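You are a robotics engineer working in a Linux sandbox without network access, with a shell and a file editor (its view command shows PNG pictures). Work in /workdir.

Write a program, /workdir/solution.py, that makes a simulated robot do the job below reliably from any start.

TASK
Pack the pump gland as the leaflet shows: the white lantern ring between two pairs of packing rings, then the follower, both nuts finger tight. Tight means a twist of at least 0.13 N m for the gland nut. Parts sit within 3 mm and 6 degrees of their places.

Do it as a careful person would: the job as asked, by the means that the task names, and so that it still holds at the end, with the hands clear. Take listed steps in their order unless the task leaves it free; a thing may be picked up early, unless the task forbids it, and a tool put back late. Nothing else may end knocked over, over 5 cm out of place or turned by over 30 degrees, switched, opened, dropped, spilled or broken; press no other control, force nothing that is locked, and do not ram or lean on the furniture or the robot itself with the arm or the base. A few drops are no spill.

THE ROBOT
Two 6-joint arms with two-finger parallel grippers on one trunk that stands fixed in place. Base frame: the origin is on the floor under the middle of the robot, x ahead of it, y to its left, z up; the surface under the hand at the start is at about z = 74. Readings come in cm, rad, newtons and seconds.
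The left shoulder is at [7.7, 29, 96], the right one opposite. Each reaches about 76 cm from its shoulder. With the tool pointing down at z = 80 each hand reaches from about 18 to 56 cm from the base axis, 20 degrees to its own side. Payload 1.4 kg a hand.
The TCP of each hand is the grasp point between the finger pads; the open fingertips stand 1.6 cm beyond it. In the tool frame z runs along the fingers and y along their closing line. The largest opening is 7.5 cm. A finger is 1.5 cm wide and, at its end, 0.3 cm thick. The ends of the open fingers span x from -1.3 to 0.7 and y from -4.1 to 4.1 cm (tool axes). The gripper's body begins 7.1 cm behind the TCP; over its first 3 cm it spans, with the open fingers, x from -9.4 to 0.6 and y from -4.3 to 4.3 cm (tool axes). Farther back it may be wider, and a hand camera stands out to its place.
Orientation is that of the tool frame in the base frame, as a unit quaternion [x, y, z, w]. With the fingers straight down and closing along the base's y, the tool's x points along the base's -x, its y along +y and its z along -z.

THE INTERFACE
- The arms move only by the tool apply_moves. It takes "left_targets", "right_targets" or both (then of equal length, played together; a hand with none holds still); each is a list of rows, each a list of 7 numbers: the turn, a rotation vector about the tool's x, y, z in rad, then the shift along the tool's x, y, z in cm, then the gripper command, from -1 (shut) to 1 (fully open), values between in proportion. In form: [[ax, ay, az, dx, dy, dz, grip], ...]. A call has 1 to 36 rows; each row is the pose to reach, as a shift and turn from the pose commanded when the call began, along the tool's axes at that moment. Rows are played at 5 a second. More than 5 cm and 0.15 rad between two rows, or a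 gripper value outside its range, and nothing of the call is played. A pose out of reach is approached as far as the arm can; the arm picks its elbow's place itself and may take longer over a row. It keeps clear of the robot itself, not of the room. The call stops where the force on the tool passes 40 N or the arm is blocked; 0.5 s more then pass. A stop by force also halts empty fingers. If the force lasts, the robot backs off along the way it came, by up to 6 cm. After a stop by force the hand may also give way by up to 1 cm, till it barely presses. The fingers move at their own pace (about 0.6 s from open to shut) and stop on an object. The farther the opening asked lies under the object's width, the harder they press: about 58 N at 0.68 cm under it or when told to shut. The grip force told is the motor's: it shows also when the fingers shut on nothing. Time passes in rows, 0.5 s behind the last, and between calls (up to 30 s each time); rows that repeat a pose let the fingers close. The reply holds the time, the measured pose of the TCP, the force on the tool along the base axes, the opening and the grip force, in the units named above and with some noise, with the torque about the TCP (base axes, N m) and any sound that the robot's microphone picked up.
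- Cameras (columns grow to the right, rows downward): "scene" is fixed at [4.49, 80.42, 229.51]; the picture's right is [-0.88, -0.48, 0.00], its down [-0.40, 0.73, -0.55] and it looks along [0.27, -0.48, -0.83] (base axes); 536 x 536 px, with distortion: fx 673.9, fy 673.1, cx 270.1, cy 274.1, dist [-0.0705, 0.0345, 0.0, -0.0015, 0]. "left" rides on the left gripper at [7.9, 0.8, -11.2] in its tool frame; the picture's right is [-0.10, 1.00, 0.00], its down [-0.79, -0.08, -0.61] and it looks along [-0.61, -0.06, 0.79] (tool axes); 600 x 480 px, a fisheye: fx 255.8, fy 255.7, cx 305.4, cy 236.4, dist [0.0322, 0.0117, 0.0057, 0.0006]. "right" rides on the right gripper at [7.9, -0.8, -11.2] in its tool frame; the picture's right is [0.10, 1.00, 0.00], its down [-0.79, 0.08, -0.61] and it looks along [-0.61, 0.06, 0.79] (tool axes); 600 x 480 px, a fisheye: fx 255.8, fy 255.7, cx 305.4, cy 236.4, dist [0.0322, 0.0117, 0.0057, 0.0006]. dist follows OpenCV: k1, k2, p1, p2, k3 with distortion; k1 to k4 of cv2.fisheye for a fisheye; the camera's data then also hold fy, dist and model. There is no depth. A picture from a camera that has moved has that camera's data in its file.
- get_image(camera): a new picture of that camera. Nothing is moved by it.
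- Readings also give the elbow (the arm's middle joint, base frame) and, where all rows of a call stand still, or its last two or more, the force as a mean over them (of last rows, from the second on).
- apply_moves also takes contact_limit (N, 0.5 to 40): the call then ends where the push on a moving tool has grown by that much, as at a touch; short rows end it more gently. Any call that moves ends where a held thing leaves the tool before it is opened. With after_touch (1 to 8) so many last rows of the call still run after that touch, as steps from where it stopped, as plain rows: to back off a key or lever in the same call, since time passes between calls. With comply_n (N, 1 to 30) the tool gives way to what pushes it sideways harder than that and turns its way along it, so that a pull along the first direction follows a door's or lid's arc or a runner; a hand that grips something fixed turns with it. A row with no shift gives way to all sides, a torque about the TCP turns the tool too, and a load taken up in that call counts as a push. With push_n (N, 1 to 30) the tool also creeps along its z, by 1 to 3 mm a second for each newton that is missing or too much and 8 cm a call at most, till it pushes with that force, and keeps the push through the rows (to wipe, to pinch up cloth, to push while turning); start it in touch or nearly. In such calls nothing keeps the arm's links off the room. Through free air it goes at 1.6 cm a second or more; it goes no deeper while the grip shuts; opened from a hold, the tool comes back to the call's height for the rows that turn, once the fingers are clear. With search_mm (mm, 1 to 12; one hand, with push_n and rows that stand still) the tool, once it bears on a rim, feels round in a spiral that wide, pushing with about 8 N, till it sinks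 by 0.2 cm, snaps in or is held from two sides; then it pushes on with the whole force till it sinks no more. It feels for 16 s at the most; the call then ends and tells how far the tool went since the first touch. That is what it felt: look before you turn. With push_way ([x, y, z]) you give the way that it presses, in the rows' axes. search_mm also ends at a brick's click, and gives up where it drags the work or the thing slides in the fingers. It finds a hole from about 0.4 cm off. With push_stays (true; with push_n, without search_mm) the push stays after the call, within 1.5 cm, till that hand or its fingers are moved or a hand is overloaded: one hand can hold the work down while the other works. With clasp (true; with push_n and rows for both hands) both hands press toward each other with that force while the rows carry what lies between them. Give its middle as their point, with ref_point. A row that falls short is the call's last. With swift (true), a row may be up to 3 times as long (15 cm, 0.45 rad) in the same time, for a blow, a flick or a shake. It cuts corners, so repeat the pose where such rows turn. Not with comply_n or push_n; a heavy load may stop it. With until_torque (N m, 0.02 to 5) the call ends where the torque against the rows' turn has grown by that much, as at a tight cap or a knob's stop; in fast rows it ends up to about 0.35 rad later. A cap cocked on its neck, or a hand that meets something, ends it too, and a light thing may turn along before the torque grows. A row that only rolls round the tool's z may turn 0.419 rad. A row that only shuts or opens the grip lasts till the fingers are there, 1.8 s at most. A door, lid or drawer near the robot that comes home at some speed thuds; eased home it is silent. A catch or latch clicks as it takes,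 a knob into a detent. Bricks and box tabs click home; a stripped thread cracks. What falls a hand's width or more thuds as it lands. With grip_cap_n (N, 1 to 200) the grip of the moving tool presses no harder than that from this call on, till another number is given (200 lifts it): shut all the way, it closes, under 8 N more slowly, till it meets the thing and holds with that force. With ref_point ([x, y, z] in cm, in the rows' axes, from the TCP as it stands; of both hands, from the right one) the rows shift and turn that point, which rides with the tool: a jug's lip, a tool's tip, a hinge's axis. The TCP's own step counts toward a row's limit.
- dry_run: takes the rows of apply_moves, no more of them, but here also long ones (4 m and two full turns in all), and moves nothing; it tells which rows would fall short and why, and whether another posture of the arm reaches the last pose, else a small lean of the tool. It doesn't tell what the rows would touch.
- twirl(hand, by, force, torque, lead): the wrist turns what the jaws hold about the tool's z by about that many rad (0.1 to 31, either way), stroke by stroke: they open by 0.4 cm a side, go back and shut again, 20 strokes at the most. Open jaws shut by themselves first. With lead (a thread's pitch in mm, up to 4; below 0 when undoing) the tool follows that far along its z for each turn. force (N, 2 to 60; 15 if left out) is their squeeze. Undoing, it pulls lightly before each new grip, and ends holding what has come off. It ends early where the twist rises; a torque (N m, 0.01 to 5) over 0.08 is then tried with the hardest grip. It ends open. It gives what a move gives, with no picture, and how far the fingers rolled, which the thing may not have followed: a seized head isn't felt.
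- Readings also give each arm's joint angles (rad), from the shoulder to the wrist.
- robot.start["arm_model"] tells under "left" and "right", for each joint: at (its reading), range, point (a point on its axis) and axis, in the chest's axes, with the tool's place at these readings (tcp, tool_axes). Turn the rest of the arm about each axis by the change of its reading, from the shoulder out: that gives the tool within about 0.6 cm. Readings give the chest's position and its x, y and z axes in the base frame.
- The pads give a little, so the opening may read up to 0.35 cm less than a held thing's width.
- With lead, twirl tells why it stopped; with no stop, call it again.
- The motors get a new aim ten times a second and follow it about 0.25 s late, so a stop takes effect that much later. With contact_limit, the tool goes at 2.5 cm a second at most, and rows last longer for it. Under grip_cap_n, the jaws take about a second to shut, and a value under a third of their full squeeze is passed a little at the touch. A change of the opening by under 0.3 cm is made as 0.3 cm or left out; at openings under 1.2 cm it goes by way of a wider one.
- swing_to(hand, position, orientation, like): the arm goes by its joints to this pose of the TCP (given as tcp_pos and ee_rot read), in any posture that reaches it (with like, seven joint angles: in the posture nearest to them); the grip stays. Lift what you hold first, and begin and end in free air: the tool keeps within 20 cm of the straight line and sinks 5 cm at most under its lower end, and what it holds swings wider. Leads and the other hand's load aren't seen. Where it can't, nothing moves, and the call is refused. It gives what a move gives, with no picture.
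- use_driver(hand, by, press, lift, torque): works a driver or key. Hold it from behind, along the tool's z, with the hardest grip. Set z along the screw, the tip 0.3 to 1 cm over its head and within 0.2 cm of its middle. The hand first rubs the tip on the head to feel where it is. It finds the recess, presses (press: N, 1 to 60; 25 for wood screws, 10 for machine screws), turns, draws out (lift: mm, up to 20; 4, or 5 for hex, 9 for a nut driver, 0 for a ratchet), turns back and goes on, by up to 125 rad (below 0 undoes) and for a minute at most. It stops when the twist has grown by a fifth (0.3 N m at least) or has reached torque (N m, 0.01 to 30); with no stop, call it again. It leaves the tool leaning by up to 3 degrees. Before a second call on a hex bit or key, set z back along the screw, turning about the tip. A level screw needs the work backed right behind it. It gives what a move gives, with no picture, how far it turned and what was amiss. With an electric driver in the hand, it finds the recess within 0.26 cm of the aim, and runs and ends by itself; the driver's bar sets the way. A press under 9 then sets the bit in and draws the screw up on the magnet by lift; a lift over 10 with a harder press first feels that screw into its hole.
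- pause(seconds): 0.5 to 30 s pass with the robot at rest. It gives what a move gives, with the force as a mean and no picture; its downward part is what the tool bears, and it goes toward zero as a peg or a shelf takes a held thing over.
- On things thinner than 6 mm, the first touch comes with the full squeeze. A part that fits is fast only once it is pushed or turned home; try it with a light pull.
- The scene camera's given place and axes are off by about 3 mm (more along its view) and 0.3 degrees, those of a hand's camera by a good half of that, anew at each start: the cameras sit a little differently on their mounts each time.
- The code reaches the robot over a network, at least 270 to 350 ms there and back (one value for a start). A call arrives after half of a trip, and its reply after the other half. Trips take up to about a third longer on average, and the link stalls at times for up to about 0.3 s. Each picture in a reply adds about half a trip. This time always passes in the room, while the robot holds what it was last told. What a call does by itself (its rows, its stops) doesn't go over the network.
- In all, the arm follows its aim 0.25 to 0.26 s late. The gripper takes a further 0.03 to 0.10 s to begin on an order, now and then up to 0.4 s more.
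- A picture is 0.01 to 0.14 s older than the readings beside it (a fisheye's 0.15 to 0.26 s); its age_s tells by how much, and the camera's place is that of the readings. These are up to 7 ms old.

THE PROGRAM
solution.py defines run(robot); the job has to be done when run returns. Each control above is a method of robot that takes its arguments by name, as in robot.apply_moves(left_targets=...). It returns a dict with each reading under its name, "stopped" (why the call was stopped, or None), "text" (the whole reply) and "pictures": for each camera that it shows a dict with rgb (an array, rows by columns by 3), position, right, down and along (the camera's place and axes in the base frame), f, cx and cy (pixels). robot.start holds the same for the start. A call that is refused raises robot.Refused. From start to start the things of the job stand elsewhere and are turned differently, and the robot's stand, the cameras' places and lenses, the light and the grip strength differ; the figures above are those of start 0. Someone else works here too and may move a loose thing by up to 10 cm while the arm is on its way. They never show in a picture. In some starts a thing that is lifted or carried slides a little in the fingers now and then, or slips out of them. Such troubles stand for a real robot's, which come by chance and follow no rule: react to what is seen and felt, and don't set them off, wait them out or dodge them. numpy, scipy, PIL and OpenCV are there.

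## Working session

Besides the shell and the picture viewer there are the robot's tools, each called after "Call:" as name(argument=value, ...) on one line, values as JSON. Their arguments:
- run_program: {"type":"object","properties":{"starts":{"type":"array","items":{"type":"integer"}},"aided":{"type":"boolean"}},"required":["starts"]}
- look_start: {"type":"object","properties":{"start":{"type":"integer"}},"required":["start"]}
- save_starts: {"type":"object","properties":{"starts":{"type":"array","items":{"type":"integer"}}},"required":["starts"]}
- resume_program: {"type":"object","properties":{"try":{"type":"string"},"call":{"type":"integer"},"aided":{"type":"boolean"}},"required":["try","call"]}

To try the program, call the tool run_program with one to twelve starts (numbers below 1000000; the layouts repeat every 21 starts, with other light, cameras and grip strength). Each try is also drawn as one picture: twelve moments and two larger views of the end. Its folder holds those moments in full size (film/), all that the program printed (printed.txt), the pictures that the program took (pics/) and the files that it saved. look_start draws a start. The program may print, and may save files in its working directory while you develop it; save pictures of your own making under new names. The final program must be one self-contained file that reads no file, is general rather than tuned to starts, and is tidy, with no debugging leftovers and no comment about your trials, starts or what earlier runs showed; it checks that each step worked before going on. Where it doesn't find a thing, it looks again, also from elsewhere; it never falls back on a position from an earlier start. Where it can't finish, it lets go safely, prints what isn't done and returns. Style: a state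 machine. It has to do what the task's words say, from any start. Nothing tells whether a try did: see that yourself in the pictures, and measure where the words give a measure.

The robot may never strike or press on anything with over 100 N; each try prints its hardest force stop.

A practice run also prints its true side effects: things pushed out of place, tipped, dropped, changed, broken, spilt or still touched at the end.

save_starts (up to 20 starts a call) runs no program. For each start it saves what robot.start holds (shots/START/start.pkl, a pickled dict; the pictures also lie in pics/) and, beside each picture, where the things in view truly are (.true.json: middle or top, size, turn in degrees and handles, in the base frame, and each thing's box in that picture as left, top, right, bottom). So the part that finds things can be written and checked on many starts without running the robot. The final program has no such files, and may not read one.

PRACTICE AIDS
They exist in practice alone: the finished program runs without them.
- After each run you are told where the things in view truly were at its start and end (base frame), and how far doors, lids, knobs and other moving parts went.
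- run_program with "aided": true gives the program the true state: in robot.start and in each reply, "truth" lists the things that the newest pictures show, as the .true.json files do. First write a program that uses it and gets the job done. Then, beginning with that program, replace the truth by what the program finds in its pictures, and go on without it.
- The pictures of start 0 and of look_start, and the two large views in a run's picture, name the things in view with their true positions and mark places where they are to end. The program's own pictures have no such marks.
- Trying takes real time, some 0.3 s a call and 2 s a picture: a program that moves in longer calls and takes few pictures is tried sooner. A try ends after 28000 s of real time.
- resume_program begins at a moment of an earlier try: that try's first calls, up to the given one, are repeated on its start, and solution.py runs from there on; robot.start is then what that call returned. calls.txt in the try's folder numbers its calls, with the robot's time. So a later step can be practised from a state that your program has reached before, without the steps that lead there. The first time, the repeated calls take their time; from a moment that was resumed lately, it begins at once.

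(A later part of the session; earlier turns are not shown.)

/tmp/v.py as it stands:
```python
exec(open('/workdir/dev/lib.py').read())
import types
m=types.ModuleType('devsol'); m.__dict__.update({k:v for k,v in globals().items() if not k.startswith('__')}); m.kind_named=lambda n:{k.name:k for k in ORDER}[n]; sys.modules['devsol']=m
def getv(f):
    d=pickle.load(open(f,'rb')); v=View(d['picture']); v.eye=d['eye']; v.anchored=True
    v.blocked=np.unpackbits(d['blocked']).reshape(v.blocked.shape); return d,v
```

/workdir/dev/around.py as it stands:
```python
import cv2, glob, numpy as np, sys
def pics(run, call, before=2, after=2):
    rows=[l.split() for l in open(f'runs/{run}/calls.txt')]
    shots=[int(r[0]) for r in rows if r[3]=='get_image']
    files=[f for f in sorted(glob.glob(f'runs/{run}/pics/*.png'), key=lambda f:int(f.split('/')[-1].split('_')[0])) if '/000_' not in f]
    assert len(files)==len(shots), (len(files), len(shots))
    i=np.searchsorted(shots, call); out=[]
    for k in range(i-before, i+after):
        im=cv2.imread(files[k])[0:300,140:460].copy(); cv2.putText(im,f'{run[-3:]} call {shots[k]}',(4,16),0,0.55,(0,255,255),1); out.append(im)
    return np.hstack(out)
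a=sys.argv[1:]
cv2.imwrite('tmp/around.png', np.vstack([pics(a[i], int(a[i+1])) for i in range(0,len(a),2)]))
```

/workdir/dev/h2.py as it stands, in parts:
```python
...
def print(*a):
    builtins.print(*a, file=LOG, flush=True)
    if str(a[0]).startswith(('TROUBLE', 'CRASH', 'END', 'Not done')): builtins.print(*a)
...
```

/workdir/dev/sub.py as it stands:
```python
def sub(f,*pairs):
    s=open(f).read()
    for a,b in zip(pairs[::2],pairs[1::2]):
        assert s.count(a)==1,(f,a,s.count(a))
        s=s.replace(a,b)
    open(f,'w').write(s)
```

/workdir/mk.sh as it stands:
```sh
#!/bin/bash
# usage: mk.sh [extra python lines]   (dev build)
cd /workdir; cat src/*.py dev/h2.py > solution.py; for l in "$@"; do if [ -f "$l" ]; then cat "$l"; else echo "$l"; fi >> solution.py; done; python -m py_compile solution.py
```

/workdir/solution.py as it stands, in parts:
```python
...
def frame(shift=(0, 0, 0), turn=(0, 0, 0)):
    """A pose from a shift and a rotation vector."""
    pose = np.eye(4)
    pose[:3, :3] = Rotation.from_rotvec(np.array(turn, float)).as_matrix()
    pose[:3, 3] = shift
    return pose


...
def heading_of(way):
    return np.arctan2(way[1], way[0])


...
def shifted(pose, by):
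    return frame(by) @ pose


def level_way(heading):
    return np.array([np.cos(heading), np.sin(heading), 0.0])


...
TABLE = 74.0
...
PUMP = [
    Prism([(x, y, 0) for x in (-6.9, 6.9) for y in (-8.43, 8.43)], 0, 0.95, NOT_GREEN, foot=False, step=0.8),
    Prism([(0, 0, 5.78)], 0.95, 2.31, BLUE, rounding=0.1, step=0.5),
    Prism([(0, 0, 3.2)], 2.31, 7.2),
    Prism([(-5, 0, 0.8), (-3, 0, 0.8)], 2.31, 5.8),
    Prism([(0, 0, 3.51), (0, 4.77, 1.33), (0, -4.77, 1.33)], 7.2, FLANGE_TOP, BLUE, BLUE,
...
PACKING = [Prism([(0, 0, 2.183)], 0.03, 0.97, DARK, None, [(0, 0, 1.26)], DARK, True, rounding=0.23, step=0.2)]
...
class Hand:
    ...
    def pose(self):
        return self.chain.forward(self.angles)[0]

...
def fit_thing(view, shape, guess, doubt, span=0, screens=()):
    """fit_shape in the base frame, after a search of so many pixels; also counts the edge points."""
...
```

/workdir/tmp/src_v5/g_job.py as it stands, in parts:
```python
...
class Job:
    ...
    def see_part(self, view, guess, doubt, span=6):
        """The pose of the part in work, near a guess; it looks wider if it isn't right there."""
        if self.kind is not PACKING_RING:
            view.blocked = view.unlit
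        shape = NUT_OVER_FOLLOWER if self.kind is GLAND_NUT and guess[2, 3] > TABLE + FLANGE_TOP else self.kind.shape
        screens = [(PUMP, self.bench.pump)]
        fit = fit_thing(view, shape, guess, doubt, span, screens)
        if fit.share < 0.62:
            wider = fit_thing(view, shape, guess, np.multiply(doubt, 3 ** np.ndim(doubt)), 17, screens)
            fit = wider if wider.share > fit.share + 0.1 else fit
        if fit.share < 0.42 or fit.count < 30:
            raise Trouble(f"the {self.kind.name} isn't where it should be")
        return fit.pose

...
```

View /workdir/tmp/around.png

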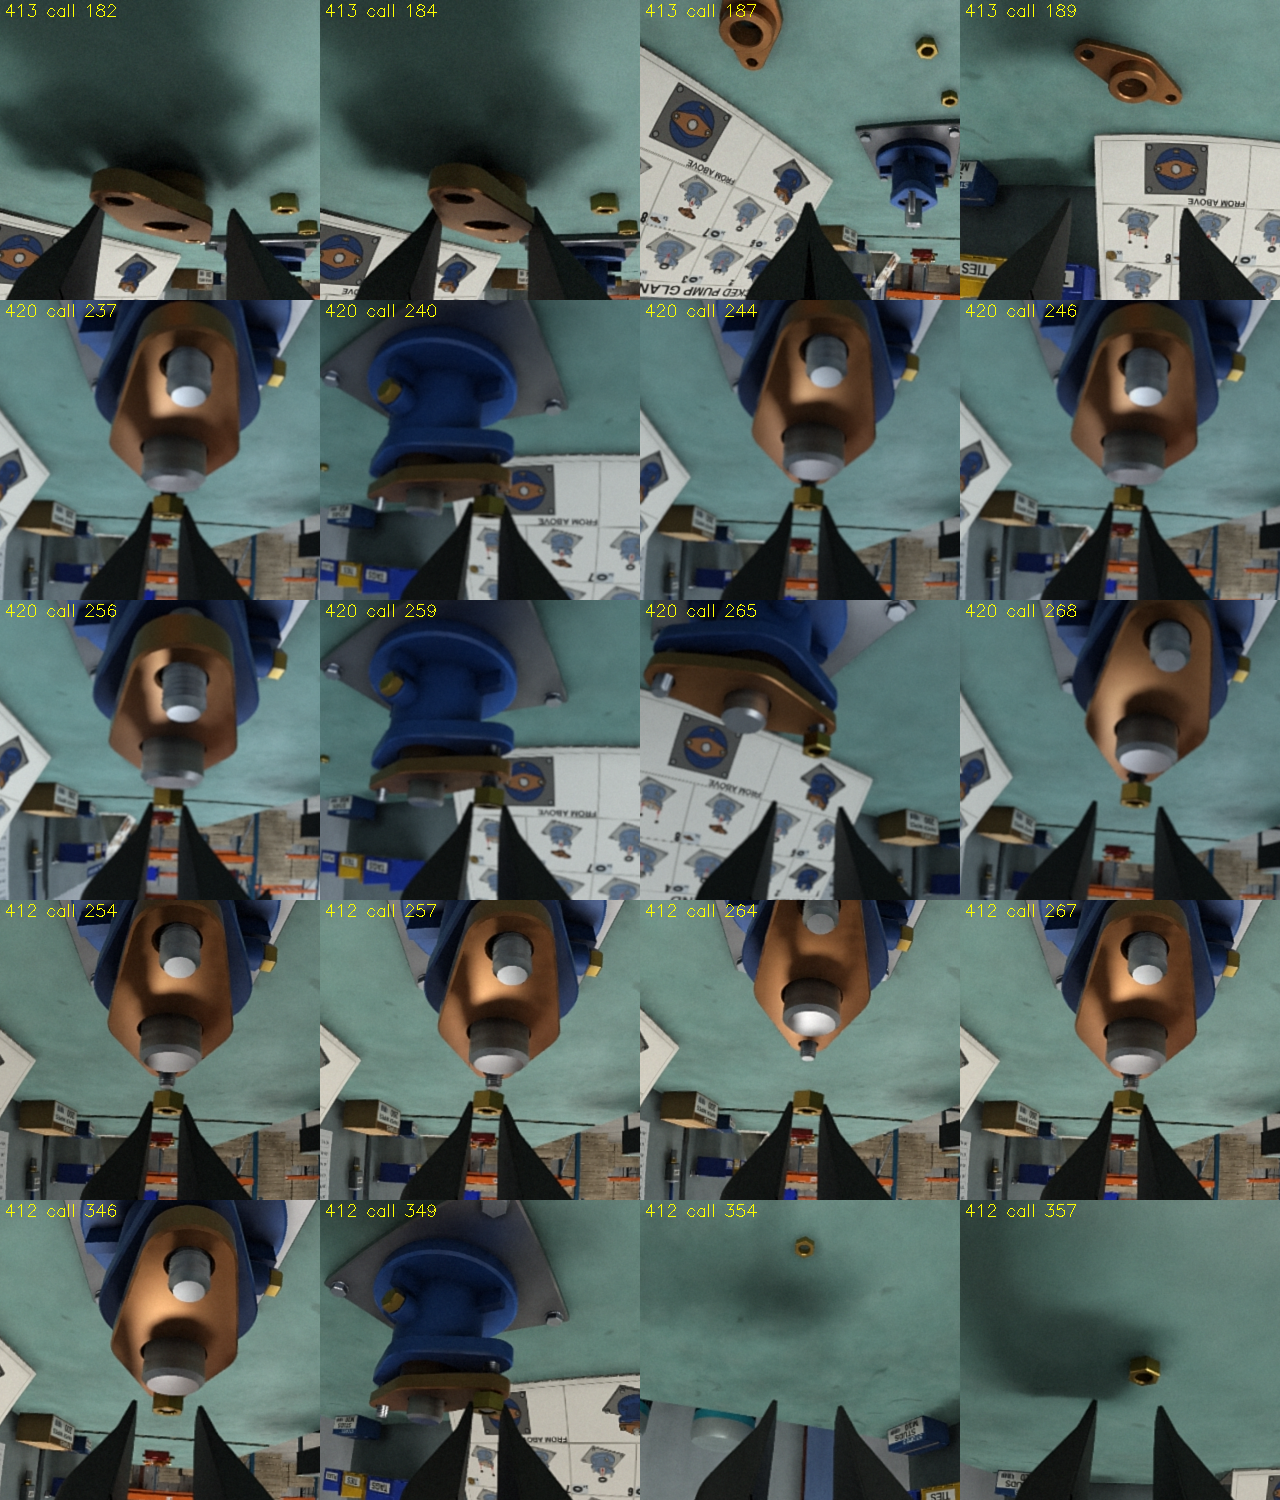

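```bash
cd /workdir && python dev/around.py 050_start460 15 050_start460 25 050_start460 67 050_start460 170; sed -n 1,223p src/b_fit.py
```

```text
# ------------------------------------------------- shapes and outline fitting

# Colour mixes that are higher inside an outline than outside it.
BLUE = (-0.5, -0.5, 1.0)
NOT_GREEN = (0.8, -1.0, 0.2)
WARM = (1.0, -0.5, -0.5)
DARK = (-0.2, -0.2, -0.2)
LIGHT = (0.2, 0.2, 0.2)
ANY = (0.0, 0.0, 0.0)

Fit = namedtuple("Fit", "pose share count")


class Prism:
    """The hull of some discs (x, y, radius) between two heights, with rounded rims.

    outline, crease and hole are the colour mixes of its silhouette, of its near upper rim and
    of its holes; None leaves that edge out of the fit. Of a see_through hole only the gap shows.
    """

    def __init__(self, discs, bottom, top, outline=None, crease=None, holes=(), hole=None,
                 see_through=False, rounding=0.0, foot=True, step=0.3):
        self.discs = np.array(discs, float)
        self.bottom, self.top, self.rounding, self.foot = bottom, top, rounding, foot
        self.outline, self.crease, self.holes, self.hole = outline, crease, holes, hole
        self.see_through, self.step = see_through, step
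        angles = np.linspace(0, 2 * np.pi, 721) + 1e-4
        self.directions = np.c_[np.cos(angles), np.sin(angles)]
        self.support = self.farthest(self.directions)
        self.rim, self.normals = self.spread(self.support)
        self.corners = np.array([(x, y, z) for x, y in self.support[:-1:20] for z in (bottom, top)])
        self.walls = self.directions[:-1:20]
        self.offsets = (self.support[:-1:20] * self.walls).sum(1) - 0.3 * rounding

    def farthest(self, directions):
        best = self.discs[np.argmax(directions @ self.discs[:, :2].T + self.discs[:, 2], 1)]
        return best[:, :2] + best[:, 2:] * directions

    def spread(self, loop):
        """Evenly spaced points of a closed loop, with their outward normals."""
        along = np.r_[0, np.cumsum(np.linalg.norm(np.diff(loop, axis=0), axis=1))]
        count = max(12, int(along[-1] / self.step))
        marks = (np.arange(count) + 0.5) * along[-1] / count
        points = np.c_[np.interp(marks, along, loop[:, 0]), np.interp(marks, along, loop[:, 1])]
        piece = np.searchsorted(along, marks)
        way = unit(loop[piece] - loop[piece - 1])
        return points, np.c_[way[:, 1], -way[:, 0]]

    def grazing(self, rim, normals, eye):
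        """Where sight lines graze the wall, and whether the wall faces the eye there."""
        facing = ((eye[:2] - rim) * normals).sum(1)
        front = facing > 0
        height = np.where(front, self.bottom + self.rounding, self.top - self.rounding)
        out = unit(np.c_[normals * np.maximum(eye[2] - height, 0.1)[:, None], -facing])
        return np.c_[rim - self.rounding * normals, height] + self.rounding * out, out, front

    def edges(self, eye):
        """(points, tangents, outward directions, colour mix) of each edge seen from the eye."""
        def level(points, normals, out, keep, mix):
            tangents = np.c_[-normals[:, 1], normals[:, 0], np.zeros(len(normals))]
            return points[keep], tangents[keep], out[keep], mix

        def near_rim(rim, normals, front, mix):
            points = np.c_[rim - 0.3 * self.rounding * normals, np.full(len(rim), self.top - 0.3 * self.rounding)]
            return level(points, normals, np.c_[normals, -np.ones(len(rim))], front, mix)

        found = []
        points, out, front = self.grazing(self.rim, self.normals, eye)
        if self.outline:
            found.append(level(points, self.normals, out, ~front | self.foot, self.outline))
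            heights = np.arange(self.bottom + self.rounding + 0.1, self.top - self.rounding, self.step)
            facing = ((eye[:2] - self.support) * self.directions).sum(1) > 0
            for i in np.flatnonzero(facing[1:] != facing[:-1]):
                ones = np.ones((len(heights), 1))
                found.append((np.c_[ones * self.support[i], heights], ones * UP,
                              ones * np.r_[self.directions[i], 0], self.outline))
        if self.crease:
            found.append(near_rim(self.rim, self.normals, front, self.crease))
        for x, y, radius in self.holes if self.hole else ():
            rim, normals = self.spread((x, y) + radius * self.directions)
            points, out, front = self.grazing(rim, -normals, eye)
            if not self.see_through:
                found.append(near_rim(rim, -normals, front, self.hole))
                found.append(level(points, -normals, out, ~front, self.hole))
                continue
            for height, keep in ((self.top - 0.5 * self.rounding, front), (self.bottom + 0.5 * self.rounding, ~front)):
                share = (height - points[:, 2:]) / (eye[2] - points[:, 2:])
                mouth = points[:, :2] + share * (eye[:2] - points[:, :2])
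                keep = keep & (np.linalg.norm(mouth - (x, y), axis=1) < radius)
                found.append(level(points, -normals, out, keep, self.hole))
        return found

    def hides(self, points, eye, margin):
        """Whether the sight lines from the points to the eye pass through the prism."""
        planes = np.r_[np.c_[self.walls, np.zeros(len(self.walls))], [UP, -UP]]
        room = np.r_[self.offsets, self.top, -self.bottom] + margin - points @ planes.T
        rate = (eye - points) @ planes.T
        share = room / np.where(np.abs(rate) < 1e-9, 1e-9, rate)
        enter = np.where(rate < 0, share, 0).max(1)
        leave = np.where(rate >= 0, share, 1).min(1)
        return np.maximum(enter, 0.02) < leave

    def gap(self, points):
        """About how near the points come to the prism or to the space under it."""
        aside = (points[:, :2] @ self.walls.T - self.offsets).max(1)
        return np.maximum(aside, points[:, 2] - self.top).min()


def visible_edges(view, shape, pose, screens=()):
    """The edge points of a shape at a pose (camera frame) that nothing hides."""
    eye = inverse(pose)[:3, 3]
    parts = [(p, t, o, np.tile(mix, (len(p), 1)), np.full(len(p), i))
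             for i, prism in enumerate(shape) for p, t, o, mix in prism.edges(eye)]
    points, tangents, outs, mixes, owner = (np.concatenate(column) for column in zip(*parts))
    pixels = view.project(carry(pose, points))
    keep = view.sees(pixels)
    for i, prism in enumerate(shape):
        keep &= (owner == i) | ~prism.hides(points, eye, 0.03)
    for other, other_pose in screens:
        relative = inverse(other_pose) @ pose
        for prism in other:
            keep &= ~prism.hides(carry(relative, points), carry(relative, eye), 0.15)
    along = unit(view.project(carry(pose, points + 0.02 * tangents)) - pixels)
    across = np.c_[along[:, 1], -along[:, 0]]
    outward = view.project(carry(pose, points + 0.02 * outs)) - pixels
    across *= np.sign((across * outward).sum(1))[:, None]
    return points[keep], pixels[keep], across[keep], mixes[keep]


def edge_strength(view, pixels, across, mixes, reach):
    """How strongly the picture steps at each half pixel across the edge points."""
    offsets = np.arange(-reach - 1, reach + 1.1, 0.5)
    line = pixels[:, None] + offsets[:, None] * across[:, None]
    aside = 0.8 * across[:, None, ::-1] * (1, -1)
    colours = (view.sample(line - aside) + view.sample(line) + view.sample(line + aside)) / 3
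    steps = colours[:, :-4] - colours[:, 4:]
    strength = np.where(mixes.any(1)[:, None], (steps * mixes[:, None]).sum(2), 0.3 * np.linalg.norm(steps, axis=2))
    return offsets[2:-2], np.maximum(strength, 0) * view.sees(line[:, 2:-2])


def match_edges(view, pixels, across, mixes, reach):
    """The picture's edge near each point: its offset in pixels and a weight."""
    offsets, strength = edge_strength(view, pixels, across, mixes, reach)
    middle = strength[:, 1:-1]
    peaks = (middle >= strength[:, :-2]) & (middle > strength[:, 2:])
    merit = peaks * np.sqrt(middle) * np.exp(-0.5 * (offsets[1:-1] / (0.8 * reach)) ** 2)
    rows, best = np.arange(len(pixels)), merit.argmax(1) + 1
    before, at, after = (strength[rows, best + i] for i in (-1, 0, 1))
    fine = np.clip(0.5 * (before - after) / np.minimum(before - 2 * at + after, -1e-6), -1, 1)
    return offsets[best] + 0.5 * fine, (merit.max(1) > 0) * np.clip((at - 2.5) / 8, 0, 1)


def edge_slopes(view, pose, points, across):
    """Pixels across each edge for a small shift and turn of the shape in its own frame."""
    base = view.project(carry(pose, points))
    slope = np.stack([((view.project(carry(pose, points + 1e-3 * axis)) - base) * across).sum(1)
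                      for axis in np.eye(3)], 1) / 1e-3
    return np.c_[slope, np.cross(points, slope)]


def fit_shape(view, shape, guess, doubt, reaches=(6, 4, 3, 2, 2), screens=(), start=None):
    """Fits a shape's edges to the picture; poses are in the camera's frame.

    doubt holds the guess's standard errors (shifts in cm, then turns in rad, in the shape's
    frame), or their covariance.
    Gives the pose and the share of the visible edge points that the picture bears out.
    """
    pose = guess if start is None else start
    prior = np.linalg.inv(doubt if np.ndim(doubt) == 2 else np.diag(np.square(doubt)))
    for reach in reaches:
        points, pixels, across, mixes = visible_edges(view, shape, pose, screens)
        if len(points) < 8:
            return guess, 0.0
        offsets, weights = match_edges(view, pixels, across, mixes, reach)
        slopes = edge_slopes(view, pose, points, across)
        drift = inverse(guess) @ pose
        drift = np.r_[drift[:3, 3], turn_of(drift)]
        step = np.zeros(6)
        for scale in (0.6 * reach, 0.4 * reach, 0.25 * reach, 0.2 * reach):
            trust = weights / (1 + ((offsets - slopes @ step) / scale) ** 2) / max(1.0, 0.4 * reach) ** 2
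            step = np.linalg.solve(slopes.T @ (trust[:, None] * slopes) + prior,
                                   slopes.T @ (trust * offsets) - prior @ drift)
        pose = pose @ frame(step[:3], step[3:])
    return pose, float(np.mean((weights > 0.2) & (np.abs(offsets - slopes @ step) < 0.9)))


def search_shape(view, shape, guess, span, screens=()):
    """The guess, moved across the picture by up to span pixels to where the edges fit best."""
    _, pixels, across, mixes = visible_edges(view, shape, guess, screens)
    if len(pixels) < 8:
        return guess
    offsets, strength = edge_strength(view, pixels, across, mixes, int(1.5 * span) + 1)
    strength = cv2.blur(np.sqrt(np.minimum(strength, 30)), (5, 1))
    moves = np.mgrid[-span:span + 1, -span:span + 1].reshape(2, -1).T
    moves = moves[np.linalg.norm(moves, axis=1) <= span]
    columns = np.rint(2 * (moves @ across.T - offsets[0])).astype(int)
    move = moves[strength[np.arange(len(pixels)), columns].mean(1).argmax()]
    middle = guess[:3, 3]
    slopes = (view.project(middle + 1e-3 * np.eye(3)) - view.project(middle)).T / 1e-3
    shift = np.linalg.pinv(slopes) @ move
    return frame(turn=np.cross(middle, shift) / (middle @ middle)) @ guess


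class Wire:
    """Fixed edges, each a polyline with the direction that points out of the body."""

    def __init__(self, lines, mix, step):
        self.found = []
        for corners, out in lines:
            corners = np.array(corners, float)
            for a, b in zip(corners, corners[1:]):
                count = max(2, int(np.linalg.norm(b - a) / step))
                share = (np.arange(count)[:, None] + 0.5) / count
                self.found.append((a + share * (b - a), np.tile(unit(b - a), (count, 1)),
                                   np.tile(out, (count, 1)), mix))

    def edges(self, eye):
        return self.found

    def hides(self, points, eye, margin):
        return np.zeros(len(points), bool)
```

View /workdir/tmp/around.png

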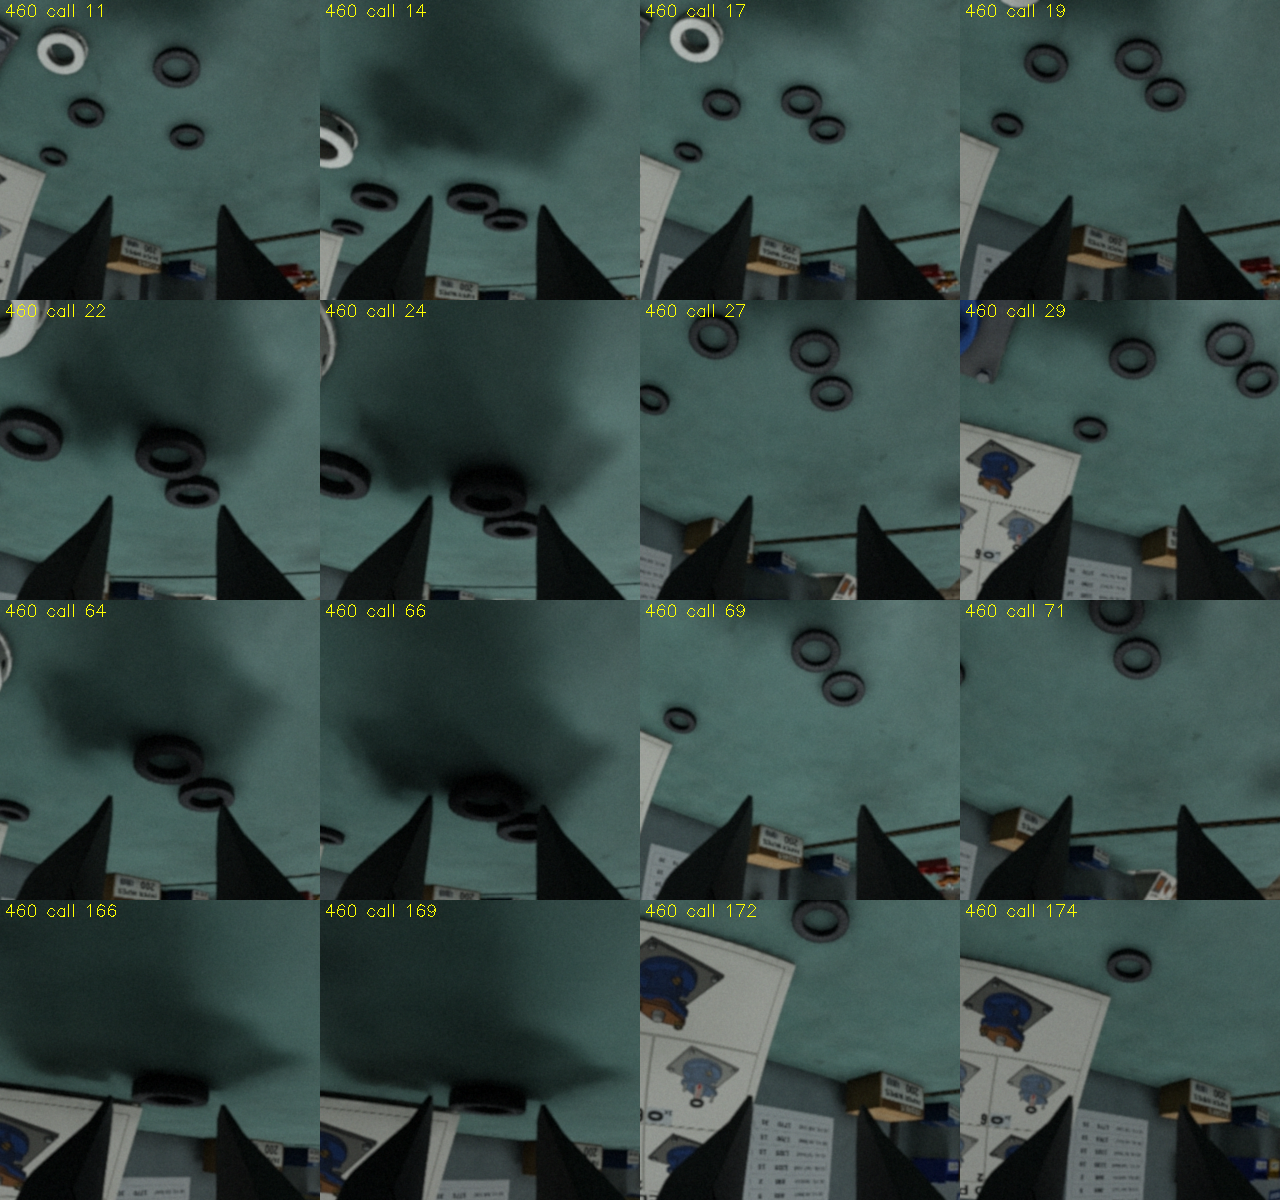

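```bash
cd /workdir && sed -n 60,115p src/a_geom.py; cat dev/off.py | head -60; python - <<'E'
import cv2,glob,numpy as np
out=[]
for run in sorted(glob.glob('runs/04[129]_*')+glob.glob('runs/050_*')+glob.glob('runs/035_*')):
    v=[]
    for h in ('left','right'):
        im=cv2.imread(f'{run}/pics/000_{h}.png'); v.append(int(np.median(im[60:220,200:400,1])))
    out.append((min(v),run.split('start')[1],v))
print(sorted(out)[:12]); print(sorted(out)[-4:], np.median([o[2] for o in out]))
E
```

```text
def level_way(heading):
    return np.array([np.cos(heading), np.sin(heading), 0.0])


class View:
    """One picture with its lens and the camera's pose as the robot reads it."""

    def __init__(self, picture):
        self.rgb = np.asarray(picture["rgb"], np.float32)
        axes = np.array([picture["right"], picture["down"], picture["along"]], float).T
        self.pose = frame(picture["position"], Rotation.from_matrix(axes).as_rotvec())
        self.focal = np.array([picture["f"], picture.get("fy", picture["f"])])
        self.centre = np.array([picture["cx"], picture["cy"]])
        self.dist = np.asarray(picture.get("dist", np.zeros(5)), float)
        self.fisheye = picture.get("model") == "fisheye"
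        self.eye, self.anchored = self.pose, False
        self.unlit = np.zeros(self.rgb.shape[:2], np.uint8)
        if self.fisheye:
            black = (cv2.blur(self.rgb.max(2), (5, 5)) < 8).astype(np.uint8)
            rows, columns = np.indices(black.shape)
            black[np.hypot(columns - self.centre[0], rows - self.centre[1]) < 1.1 * self.focal[0]] = 0
            self.unlit = cv2.dilate(black, np.ones((13, 13), np.uint8))
        self.blocked = self.unlit.copy()

    def project(self, points):
        """Pixels of points given in the camera's frame."""
        k, xy, z = self.dist, points[..., :2], points[..., 2:]
        if self.fisheye:
            r = np.linalg.norm(xy, axis=-1, keepdims=True) + 1e-9
            angle = np.minimum(np.arctan2(r, z), 1.6)
            a2 = angle ** 2
            flat = xy / r * angle * (1 + a2 * (k[0] + a2 * (k[1] + a2 * (k[2] + a2 * k[3]))))
        else:
            xy = np.clip(xy / np.maximum(z, 1e-3), -2, 2)
            r2 = (xy ** 2).sum(-1, keepdims=True)
            skew = k[[3, 2]]
            flat = xy * (1 + r2 * (k[0] + r2 * (k[1] + r2 * k[4])) + 2 * (xy @ skew)[..., None]) + r2 * skew
        return flat * self.focal + self.centre

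    def sees(self, pixels):
        height, width = self.blocked.shape
        x, y = np.rint(pixels[..., 0]).astype(int), np.rint(pixels[..., 1]).astype(int)
        inside = (x > 2) & (y > 2) & (x < width - 3) & (y < height - 3)
        return inside & (self.blocked[y.clip(0, height - 1), x.clip(0, width - 1)] == 0)

    def sample(self, pixels):
        pixels = pixels.astype(np.float32)
        return cv2.remap(self.rgb, pixels[..., 0], pixels[..., 1], cv2.INTER_CUBIC,
                         borderMode=cv2.BORDER_REPLICATE)

    def cover(self, mask, points):
        """Marks the outline of some points (camera frame) in a mask."""
        outline = cv2.convexHull(np.rint(self.project(points)).astype(np.int32))
        cv2.fillConvexPoly(mask, outline, 1)
        cv2.polylines(mask, [outline], True, 1, 3)
import sys, glob, json, pickle, numpy as np, types, cv2
sys.path.insert(0,'/workdir'); 
exec(''.join(open(f).read() for f in sorted(glob.glob('/workdir/src/*.py'))))
np.set_printoptions(precision=2, suppress=True, linewidth=200)
def load(run):
    start = pickle.load(open(f'/workdir/shots/{run.split("start")[1]}/start.pkl','rb'))
    rob = types.SimpleNamespace(start=start)
    rows=[l.split() for l in open(f'/workdir/runs/{run}/calls.txt')]
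    shots=[int(r[0]) for r in rows if r[3]=='get_image']
    files=[f for f in sorted(glob.glob(f'/workdir/runs/{run}/pics/*.json'), key=lambda f:int(f.split('/')[-1].split('_')[0])) if '/000_' not in f]
    hands={n:Hand(rob,n) for n in ('right','left')}
    for h in hands.values(): h.raw=h.mount; h.calibrate(View(start['pictures'][h.name]))
    return hands, dict(zip(shots,files))
def view_of(hands, f, pump, opening=7.5):
    d=json.load(open(f)); d['rgb']=cv2.imread(f[:-4]+'png')[...,::-1]
    h=hands['left' if 'left' in f else 'right']; v=View(d)
    h.motors=h.chain.solve(v.pose@inverse(h.raw),None,0)[0]; h.opening=opening; h.block_fingers(v)
    v.eye=h.pose@h.mount
    fit=fit_thing(v,PUMP,pump,h.doubt_about(pump,0.04),60)
    if fit.share>.55:
        h.believe(pump@inverse(fit.pose)@h.pose); v.eye=h.pose@h.mount; v.anchored=True
    return h,v,fit
[(93, '460', [102, 93]), (98, '344', [98, 113]), (99, '334', [133, 99]), (105, '337', [117, 105]), (107, '335', [161, 107]), (109, '313', [109, 115]), (109, '342', [109, 135]), (110, '418', [110, 159]), (111, '315', [111, 122]), (111, '321', [111, 126]), (112, '356', [112, 123]), (113, '316', [113, 134])]
[(127, '319', [127, 167]), (127, '333', [127, 127]), (127, '420', [127, 129]), (141, '332', [141, 158])] 123.0
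```

Call:
save_starts(starts=[460])

```text
shots/460: start.pkl, pics/000_scene.true.json, pics/000_right.true.json, pics/000_left.true.json
```

Call:
save_starts(starts=[500,501,502,503,504,505,506,507,508,509,510,511,512,513,514,515,516,517,518,519])

```text
shots/500: start.pkl, pics/000_scene.true.json, pics/000_right.true.json, pics/000_left.true.json
shots/501: start.pkl, pics/000_scene.true.json, pics/000_right.true.json, pics/000_left.true.json
shots/502: start.pkl, pics/000_scene.true.json, pics/000_right.true.json, pics/000_left.true.json
shots/503: start.pkl, pics/000_scene.true.json, pics/000_right.true.json, pics/000_left.true.json
shots/504: start.pkl, pics/000_scene.true.json, pics/000_right.true.json, pics/000_left.true.json
shots/505: start.pkl, pics/000_scene.true.json, pics/000_right.true.json, pics/000_left.true.json
shots/506: start.pkl, pics/000_scene.true.json, pics/000_right.true.json, pics/000_left.true.json
shots/507: start.pkl, pics/000_scene.true.json, pics/000_right.true.json, pics/000_left.true.json
shots/508: start.pkl, pics/000_scene.true.json, pics/000_right.true.json, pics/000_left.true.json
shots/509: start.pkl, pics/000_scene.true.json, pics/000_right.true.json, pics/000_left.true.json
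shots/510: start.pkl, pics/000_scene.true.json, pics/000_right.true.json, pics/000_left.true.json
shots/511: start.pkl, pics/000_scene.true.json, pics/000_right.true.json, pics/000_left.true.json
shots/512: start.pkl, pics/000_scene.true.json, pics/000_right.true.json, pics/000_left.true.json
shots/513: start.pkl, pics/000_scene.true.json, pics/000_right.true.json, pics/000_left.true.json
shots/514: start.pkl, pics/000_scene.true.json, pics/000_right.true.json, pics/000_left.true.json
shots/515: start.pkl, pics/000_scene.true.json, pics/000_right.true.json, pics/000_left.true.json
shots/516: start.pkl, pics/000_scene.true.json, pics/000_right.true.json, pics/000_left.true.json
shots/517: start.pkl, pics/000_scene.true.json, pics/000_right.true.json, pics/000_left.true.json
shots/518: start.pkl, pics/000_scene.true.json, pics/000_right.true.json, pics/000_left.true.json
shots/519: start.pkl, pics/000_scene.true.json, pics/000_right.true.json, pics/000_left.true.json
```

Call:
save_starts(starts=[520,521,522,523,524,525,526,527,528,529,530,531,532,533,534,535,536,537,538,539])

```text
shots/520: start.pkl, pics/000_scene.true.json, pics/000_right.true.json, pics/000_left.true.json
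shots/521: start.pkl, pics/000_scene.true.json, pics/000_right.true.json, pics/000_left.true.json
shots/522: start.pkl, pics/000_scene.true.json, pics/000_right.true.json, pics/000_left.true.json
shots/523: start.pkl, pics/000_scene.true.json, pics/000_right.true.json, pics/000_left.true.json
shots/524: start.pkl, pics/000_scene.true.json, pics/000_right.true.json, pics/000_left.true.json
shots/525: start.pkl, pics/000_scene.true.json, pics/000_right.true.json, pics/000_left.true.json
shots/526: start.pkl, pics/000_scene.true.json, pics/000_right.true.json, pics/000_left.true.json
shots/527: start.pkl, pics/000_scene.true.json, pics/000_right.true.json, pics/000_left.true.json
shots/528: start.pkl, pics/000_scene.true.json, pics/000_right.true.json, pics/000_left.true.json
shots/529: start.pkl, pics/000_scene.true.json, pics/000_right.true.json, pics/000_left.true.json
shots/530: start.pkl, pics/000_scene.true.json, pics/000_right.true.json, pics/000_left.true.json
shots/531: start.pkl, pics/000_scene.true.json, pics/000_right.true.json, pics/000_left.true.json
shots/532: start.pkl, pics/000_scene.true.json, pics/000_right.true.json, pics/000_left.true.json
shots/533: start.pkl, pics/000_scene.true.json, pics/000_right.true.json, pics/000_left.true.json
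shots/534: start.pkl, pics/000_scene.true.json, pics/000_right.true.json, pics/000_left.true.json
shots/535: start.pkl, pics/000_scene.true.json, pics/000_right.true.json, pics/000_left.true.json
shots/536: start.pkl, pics/000_scene.true.json, pics/000_right.true.json, pics/000_left.true.json
shots/537: start.pkl, pics/000_scene.true.json, pics/000_right.true.json, pics/000_left.true.json
shots/538: start.pkl, pics/000_scene.true.json, pics/000_right.true.json, pics/000_left.true.json
shots/539: start.pkl, pics/000_scene.true.json, pics/000_right.true.json, pics/000_left.true.json
```

Call:
save_starts(starts=[540,541,542,543,544,545,546,547,548,549,550,551,552,553,554,555,556,557,558,559])

```text
shots/540: start.pkl, pics/000_scene.true.json, pics/000_right.true.json, pics/000_left.true.json
shots/541: start.pkl, pics/000_scene.true.json, pics/000_right.true.json, pics/000_left.true.json
shots/542: start.pkl, pics/000_scene.true.json, pics/000_right.true.json, pics/000_left.true.json
shots/543: start.pkl, pics/000_scene.true.json, pics/000_right.true.json, pics/000_left.true.json
shots/544: start.pkl, pics/000_scene.true.json, pics/000_right.true.json, pics/000_left.true.json
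shots/545: start.pkl, pics/000_scene.true.json, pics/000_right.true.json, pics/000_left.true.json
shots/546: start.pkl, pics/000_scene.true.json, pics/000_right.true.json, pics/000_left.true.json
shots/547: start.pkl, pics/000_scene.true.json, pics/000_right.true.json, pics/000_left.true.json
shots/548: start.pkl, pics/000_scene.true.json, pics/000_right.true.json, pics/000_left.true.json
shots/549: start.pkl, pics/000_scene.true.json, pics/000_right.true.json, pics/000_left.true.json
shots/550: start.pkl, pics/000_scene.true.json, pics/000_right.true.json, pics/000_left.true.json
shots/551: start.pkl, pics/000_scene.true.json, pics/000_right.true.json, pics/000_left.true.json
shots/552: start.pkl, pics/000_scene.true.json, pics/000_right.true.json, pics/000_left.true.json
shots/553: start.pkl, pics/000_scene.true.json, pics/000_right.true.json, pics/000_left.true.json
shots/554: start.pkl, pics/000_scene.true.json, pics/000_right.true.json, pics/000_left.true.json
shots/555: start.pkl, pics/000_scene.true.json, pics/000_right.true.json, pics/000_left.true.json
shots/556: start.pkl, pics/000_scene.true.json, pics/000_right.true.json, pics/000_left.true.json
shots/557: start.pkl, pics/000_scene.true.json, pics/000_right.true.json, pics/000_left.true.json
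shots/558: start.pkl, pics/000_scene.true.json, pics/000_right.true.json, pics/000_left.true.json
shots/559: start.pkl, pics/000_scene.true.json, pics/000_right.true.json, pics/000_left.true.json
```

```bash
cd /workdir && python - <<'E'
import cv2,glob,numpy as np
out=[]
for d in glob.glob('shots/*'):
    v=[]
    for h in ('left','right'):
        im=cv2.imread(f'{d}/pics/000_{h}.png'); v.append(int(np.median(im[60:220,200:400,1])))
    out.append((v[1],v[0],d.split('/')[1]))
print(len(out),'right',sorted(out)[:10]); print('left',sorted(out,key=lambda o:o[1])[:8])
E
./mk.sh 'STOP_AT=lambda job,s: job.done==5'
```

```text
88 right [(93, 102, '460'), (99, 133, '334'), (102, 120, '511'), (104, 132, '554'), (105, 117, '337'), (105, 125, '536'), (106, 134, '504'), (108, 122, '524'), (109, 107, '539'), (109, 128, '551')]
left [(116, 101, '527'), (114, 101, '518'), (93, 102, '460'), (119, 102, '545'), (116, 104, '231'), (113, 105, '14'), (123, 105, '4'), (129, 106, '10')]
```

Call:
run_program(starts=[460,511,527], aided=true)

```text
start 460: the program ran to its end; ended at 292 s after 165 calls; force stops 0; side effects: none; picture: runs/055_start460/film.png
truly, at the start (base frame, cm): packing ring middle [51.1, -0.7, 74.5], turned -86.0 degrees; packing ring middle [39.2, 0.9, 74.5], turned -124.0 degrees; lantern ring middle [45.6, -7.5, 74.7], turned -103.0 degrees; packing ring middle [62.6, 1.3, 74.5], turned -102.0 degrees; packing ring middle [44.4, 10.0, 74.5], turned -113.0 degrees; gland follower middle [58.9, -41.3, 75.3], turned -81.0 degrees; gland nut middle [55.9, -30.5, 74.5], turned -117.0 degrees; gland nut middle [41.6, -37.2, 74.5], turned -86.0 degrees
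truly, at the end (base frame, cm): packing ring middle [54.0, -20.0, 77.9], turned -105.0 degrees; packing ring middle [54.0, -20.0, 76.9], turned -157.0 degrees; lantern ring middle [54.0, -20.0, 79.1], turned -150.0 degrees; packing ring middle [54.0, -20.0, 81.3], turned -121.0 degrees; packing ring middle [54.0, -20.0, 80.3], turned -152.0 degrees; gland follower middle [58.9, -41.3, 75.3], turned -81.0 degrees; gland nut middle [55.9, -30.5, 74.5], turned -117.0 degrees; gland nut middle [41.6, -37.2, 74.5], turned -86.0 degrees; leaflet middle [80.2, -16.9, 87.3], turned -84.0 degrees
TROUBLE grasp 4 140 the packing ring isn't where it should be
END done 5 t 291.2 pump (array([ 54.33, -19.92]), np.float64(-0.1))

start 511: the program ran to its end; ended at 290 s after 161 calls; force stops 0; side effects: none; picture: runs/055_start511/film.png
truly, at the start (base frame, cm): packing ring middle [41.9, 3.4, 74.5], turned -54.0 degrees; packing ring middle [44.7, 20.2, 74.5], turned -107.0 degrees; lantern ring middle [52.1, 2.0, 74.7], turned -76.0 degrees; packing ring middle [59.7, 11.2, 74.5], turned -111.0 degrees; packing ring middle [59.7, 27.6, 74.5], turned -115.0 degrees; gland follower middle [55.7, -33.2, 75.3], turned -103.0 degrees; gland nut middle [41.6, -31.0, 74.5], turned -95.0 degrees; gland nut middle [34.8, -34.7, 74.5], turned -95.0 degrees
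truly, at the end (base frame, cm): packing ring middle [54.0, -10.0, 81.3], turned -136.0 degrees; gland follower middle [55.7, -33.2, 75.3], turned -103.0 degrees; gland nut middle [41.6, -31.0, 74.5], turned -95.0 degrees; gland nut middle [34.8, -34.7, 74.5], turned -95.0 degrees; leaflet middle [79.2, 1.2, 87.3], turned -88.0 degrees
END done 5 t 289.0 pump (array([54.28, -9.99]), np.float64(-0.7))

start 527: the program ran to its end; ended at 307 s after 179 calls; force stops 0; side effects: none; picture: runs/055_start527/film.png
truly, at the start (base frame, cm): packing ring middle [39.6, -3.4, 74.5], turned -97.0 degrees; packing ring middle [46.0, 18.6, 74.5], turned -60.0 degrees; lantern ring middle [55.7, 16.6, 74.7], turned -104.0 degrees; packing ring middle [62.3, 4.7, 74.5], turned -69.0 degrees; packing ring middle [53.4, 27.2, 74.5], turned -68.0 degrees; gland follower middle [60.2, -34.0, 75.3], turned -41.0 degrees; gland nut middle [38.3, -18.5, 74.5], turned -127.0 degrees; gland nut middle [45.2, -36.1, 74.5], turned -105.0 degrees
truly, at the end (base frame, cm): packing ring middle [54.0, -10.0, 81.3], turned -77.0 degrees; gland follower middle [60.2, -34.0, 75.3], turned -41.0 degrees; gland nut middle [38.3, -18.5, 74.5], turned -127.0 degrees; gland nut middle [45.2, -36.1, 74.5], turned -105.0 degrees; leaflet middle [84.7, -8.8, 87.3], turned -89.0 degrees
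END done 5 t 306.8 pump (array([ 54.17, -10.45]), np.float64(-0.4))
```

```bash
cd /workdir && cp tmp/final_v5.py solution.py && diff -r src tmp/src_v5 && echo "src = v5"; cat > /tmp/t3.py <<'E'
exec(open('/tmp/v.py').read())
import glob
tones={'plain':lambda x:x,'gain1.3':lambda x:1.3*x,'shade':lambda x:x+40*(1-np.exp(-x/35))}
rows=[]
for run in sys.argv[1:]:
    for f in sorted(glob.glob(run+'/v_*.pkl')):
        d,v=getv(f)
        if d['state'] not in('descend','grasp'): continue
        fs=[x for x in d['fits'] if 'PACKING' in x[0]]
        if not fs: continue
        guess,doubt=fs[0][4],fs[0][5]; raw=v.rgb; out=[]; poses=[]
        for name,t in tones.items():
            v.rgb=np.float32(t(raw)); fit=fit_thing(v,PACKING,guess,doubt,6,[(PUMP,d['extra']['pump'])]); poses.append(fit.pose[:3,3])
            aside=guess@frame((0,0,0)); wrong=[fit_thing(v,PACKING,shifted(guess,s),np.multiply(doubt,3),17).share for s in (7*level_way(heading_of(v.eye[:3,3]-guess[:3,3])+a) for a in (-.9,0,.9))]
            out+= [fit.share,max(wrong)]
        rows.append((out,np.linalg.norm(poses[2]-poses[0]),run[-3:],f[-7:-4],d['state']))
rows.sort(key=lambda r:r[0][0])
for r in rows[:10]: print(np.round(r[0],2),'%.2f'%r[1],*r[2:])
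a=np.array([r[0] for r in rows]); print(len(a),'mean',a.mean(0).round(2),'max',a.max(0).round(2),'shift max %.2f'%max(r[1] for r in rows))
E
python /tmp/t3.py runs/055_start460 runs/055_start511 runs/055_start527
```

```text
src = v5
[0.15 0.15 0.18 0.22 0.17 0.16] 0.01 527 157 descend
[0.15 0.11 0.12 0.12 0.13 0.12] 0.15 527 121 descend
[0.42 0.53 0.45 0.53 0.54 0.53] 0.08 460 140 grasp
[0.44 0.24 0.57 0.25 0.62 0.25] 0.11 460 136 descend
[0.46 0.24 0.51 0.26 0.57 0.28] 0.10 460 138 descend
[0.47 0.04 0.54 0.1  0.6  0.15] 0.03 460 105 descend
[0.49 0.12 0.58 0.15 0.71 0.18] 0.03 460 020 descend
[0.51 0.06 0.55 0.07 0.57 0.09] 0.02 460 049 grasp
[0.52 0.02 0.62 0.1  0.7  0.08] 0.07 460 102 descend
[0.54 0.   0.58 0.04 0.66 0.02] 0.02 460 107 grasp
48 mean [0.76 0.19 0.78 0.22 0.8  0.21] max [1.   0.54 1.   0.56 0.99 0.53] shift max 0.15
```

```bash
cd /workdir && python - <<'E'
exec(open('dev/sub.py').read())
sub('src/a_geom.py', '''    def cover(self, mask, points):''', '''    def lift_shadows(self):
        """Doubles the contrast of the darkest tones and leaves that of the light ones."""
        self.rgb = self.rgb + 40 * (1 - np.exp(-self.rgb / 35))

    def cover(self, mask, points):''')
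sub('src/g_job.py', '''            view.blocked = view.unlit
        shape = NUT_OVER''', '''            view.blocked = view.unlit
        elif guess[2, 3] < TABLE + 2:      # black, and in the hand's own shadow
            view.lift_shadows()
        shape = NUT_OVER''')
E
cat src/*.py > solution.py && python -m py_compile solution.py && awk 'length>120' solution.py; diff tmp/final_v5.py solution.py; cp solution.py tmp/final_v6.py; rm -rf tmp/src_v6; cp -r src tmp/src_v6
```

```text
110a111,114
>     def lift_shadows(self):
>         """Doubles the contrast of the darkest tones and leaves that of the light ones."""
>         self.rgb = self.rgb + 40 * (1 - np.exp(-self.rgb / 35))
> 
1239a1244,1245
>         elif guess[2, 3] < TABLE + 2:      # black, and in the hand's own shadow
>             view.lift_shadows()
```

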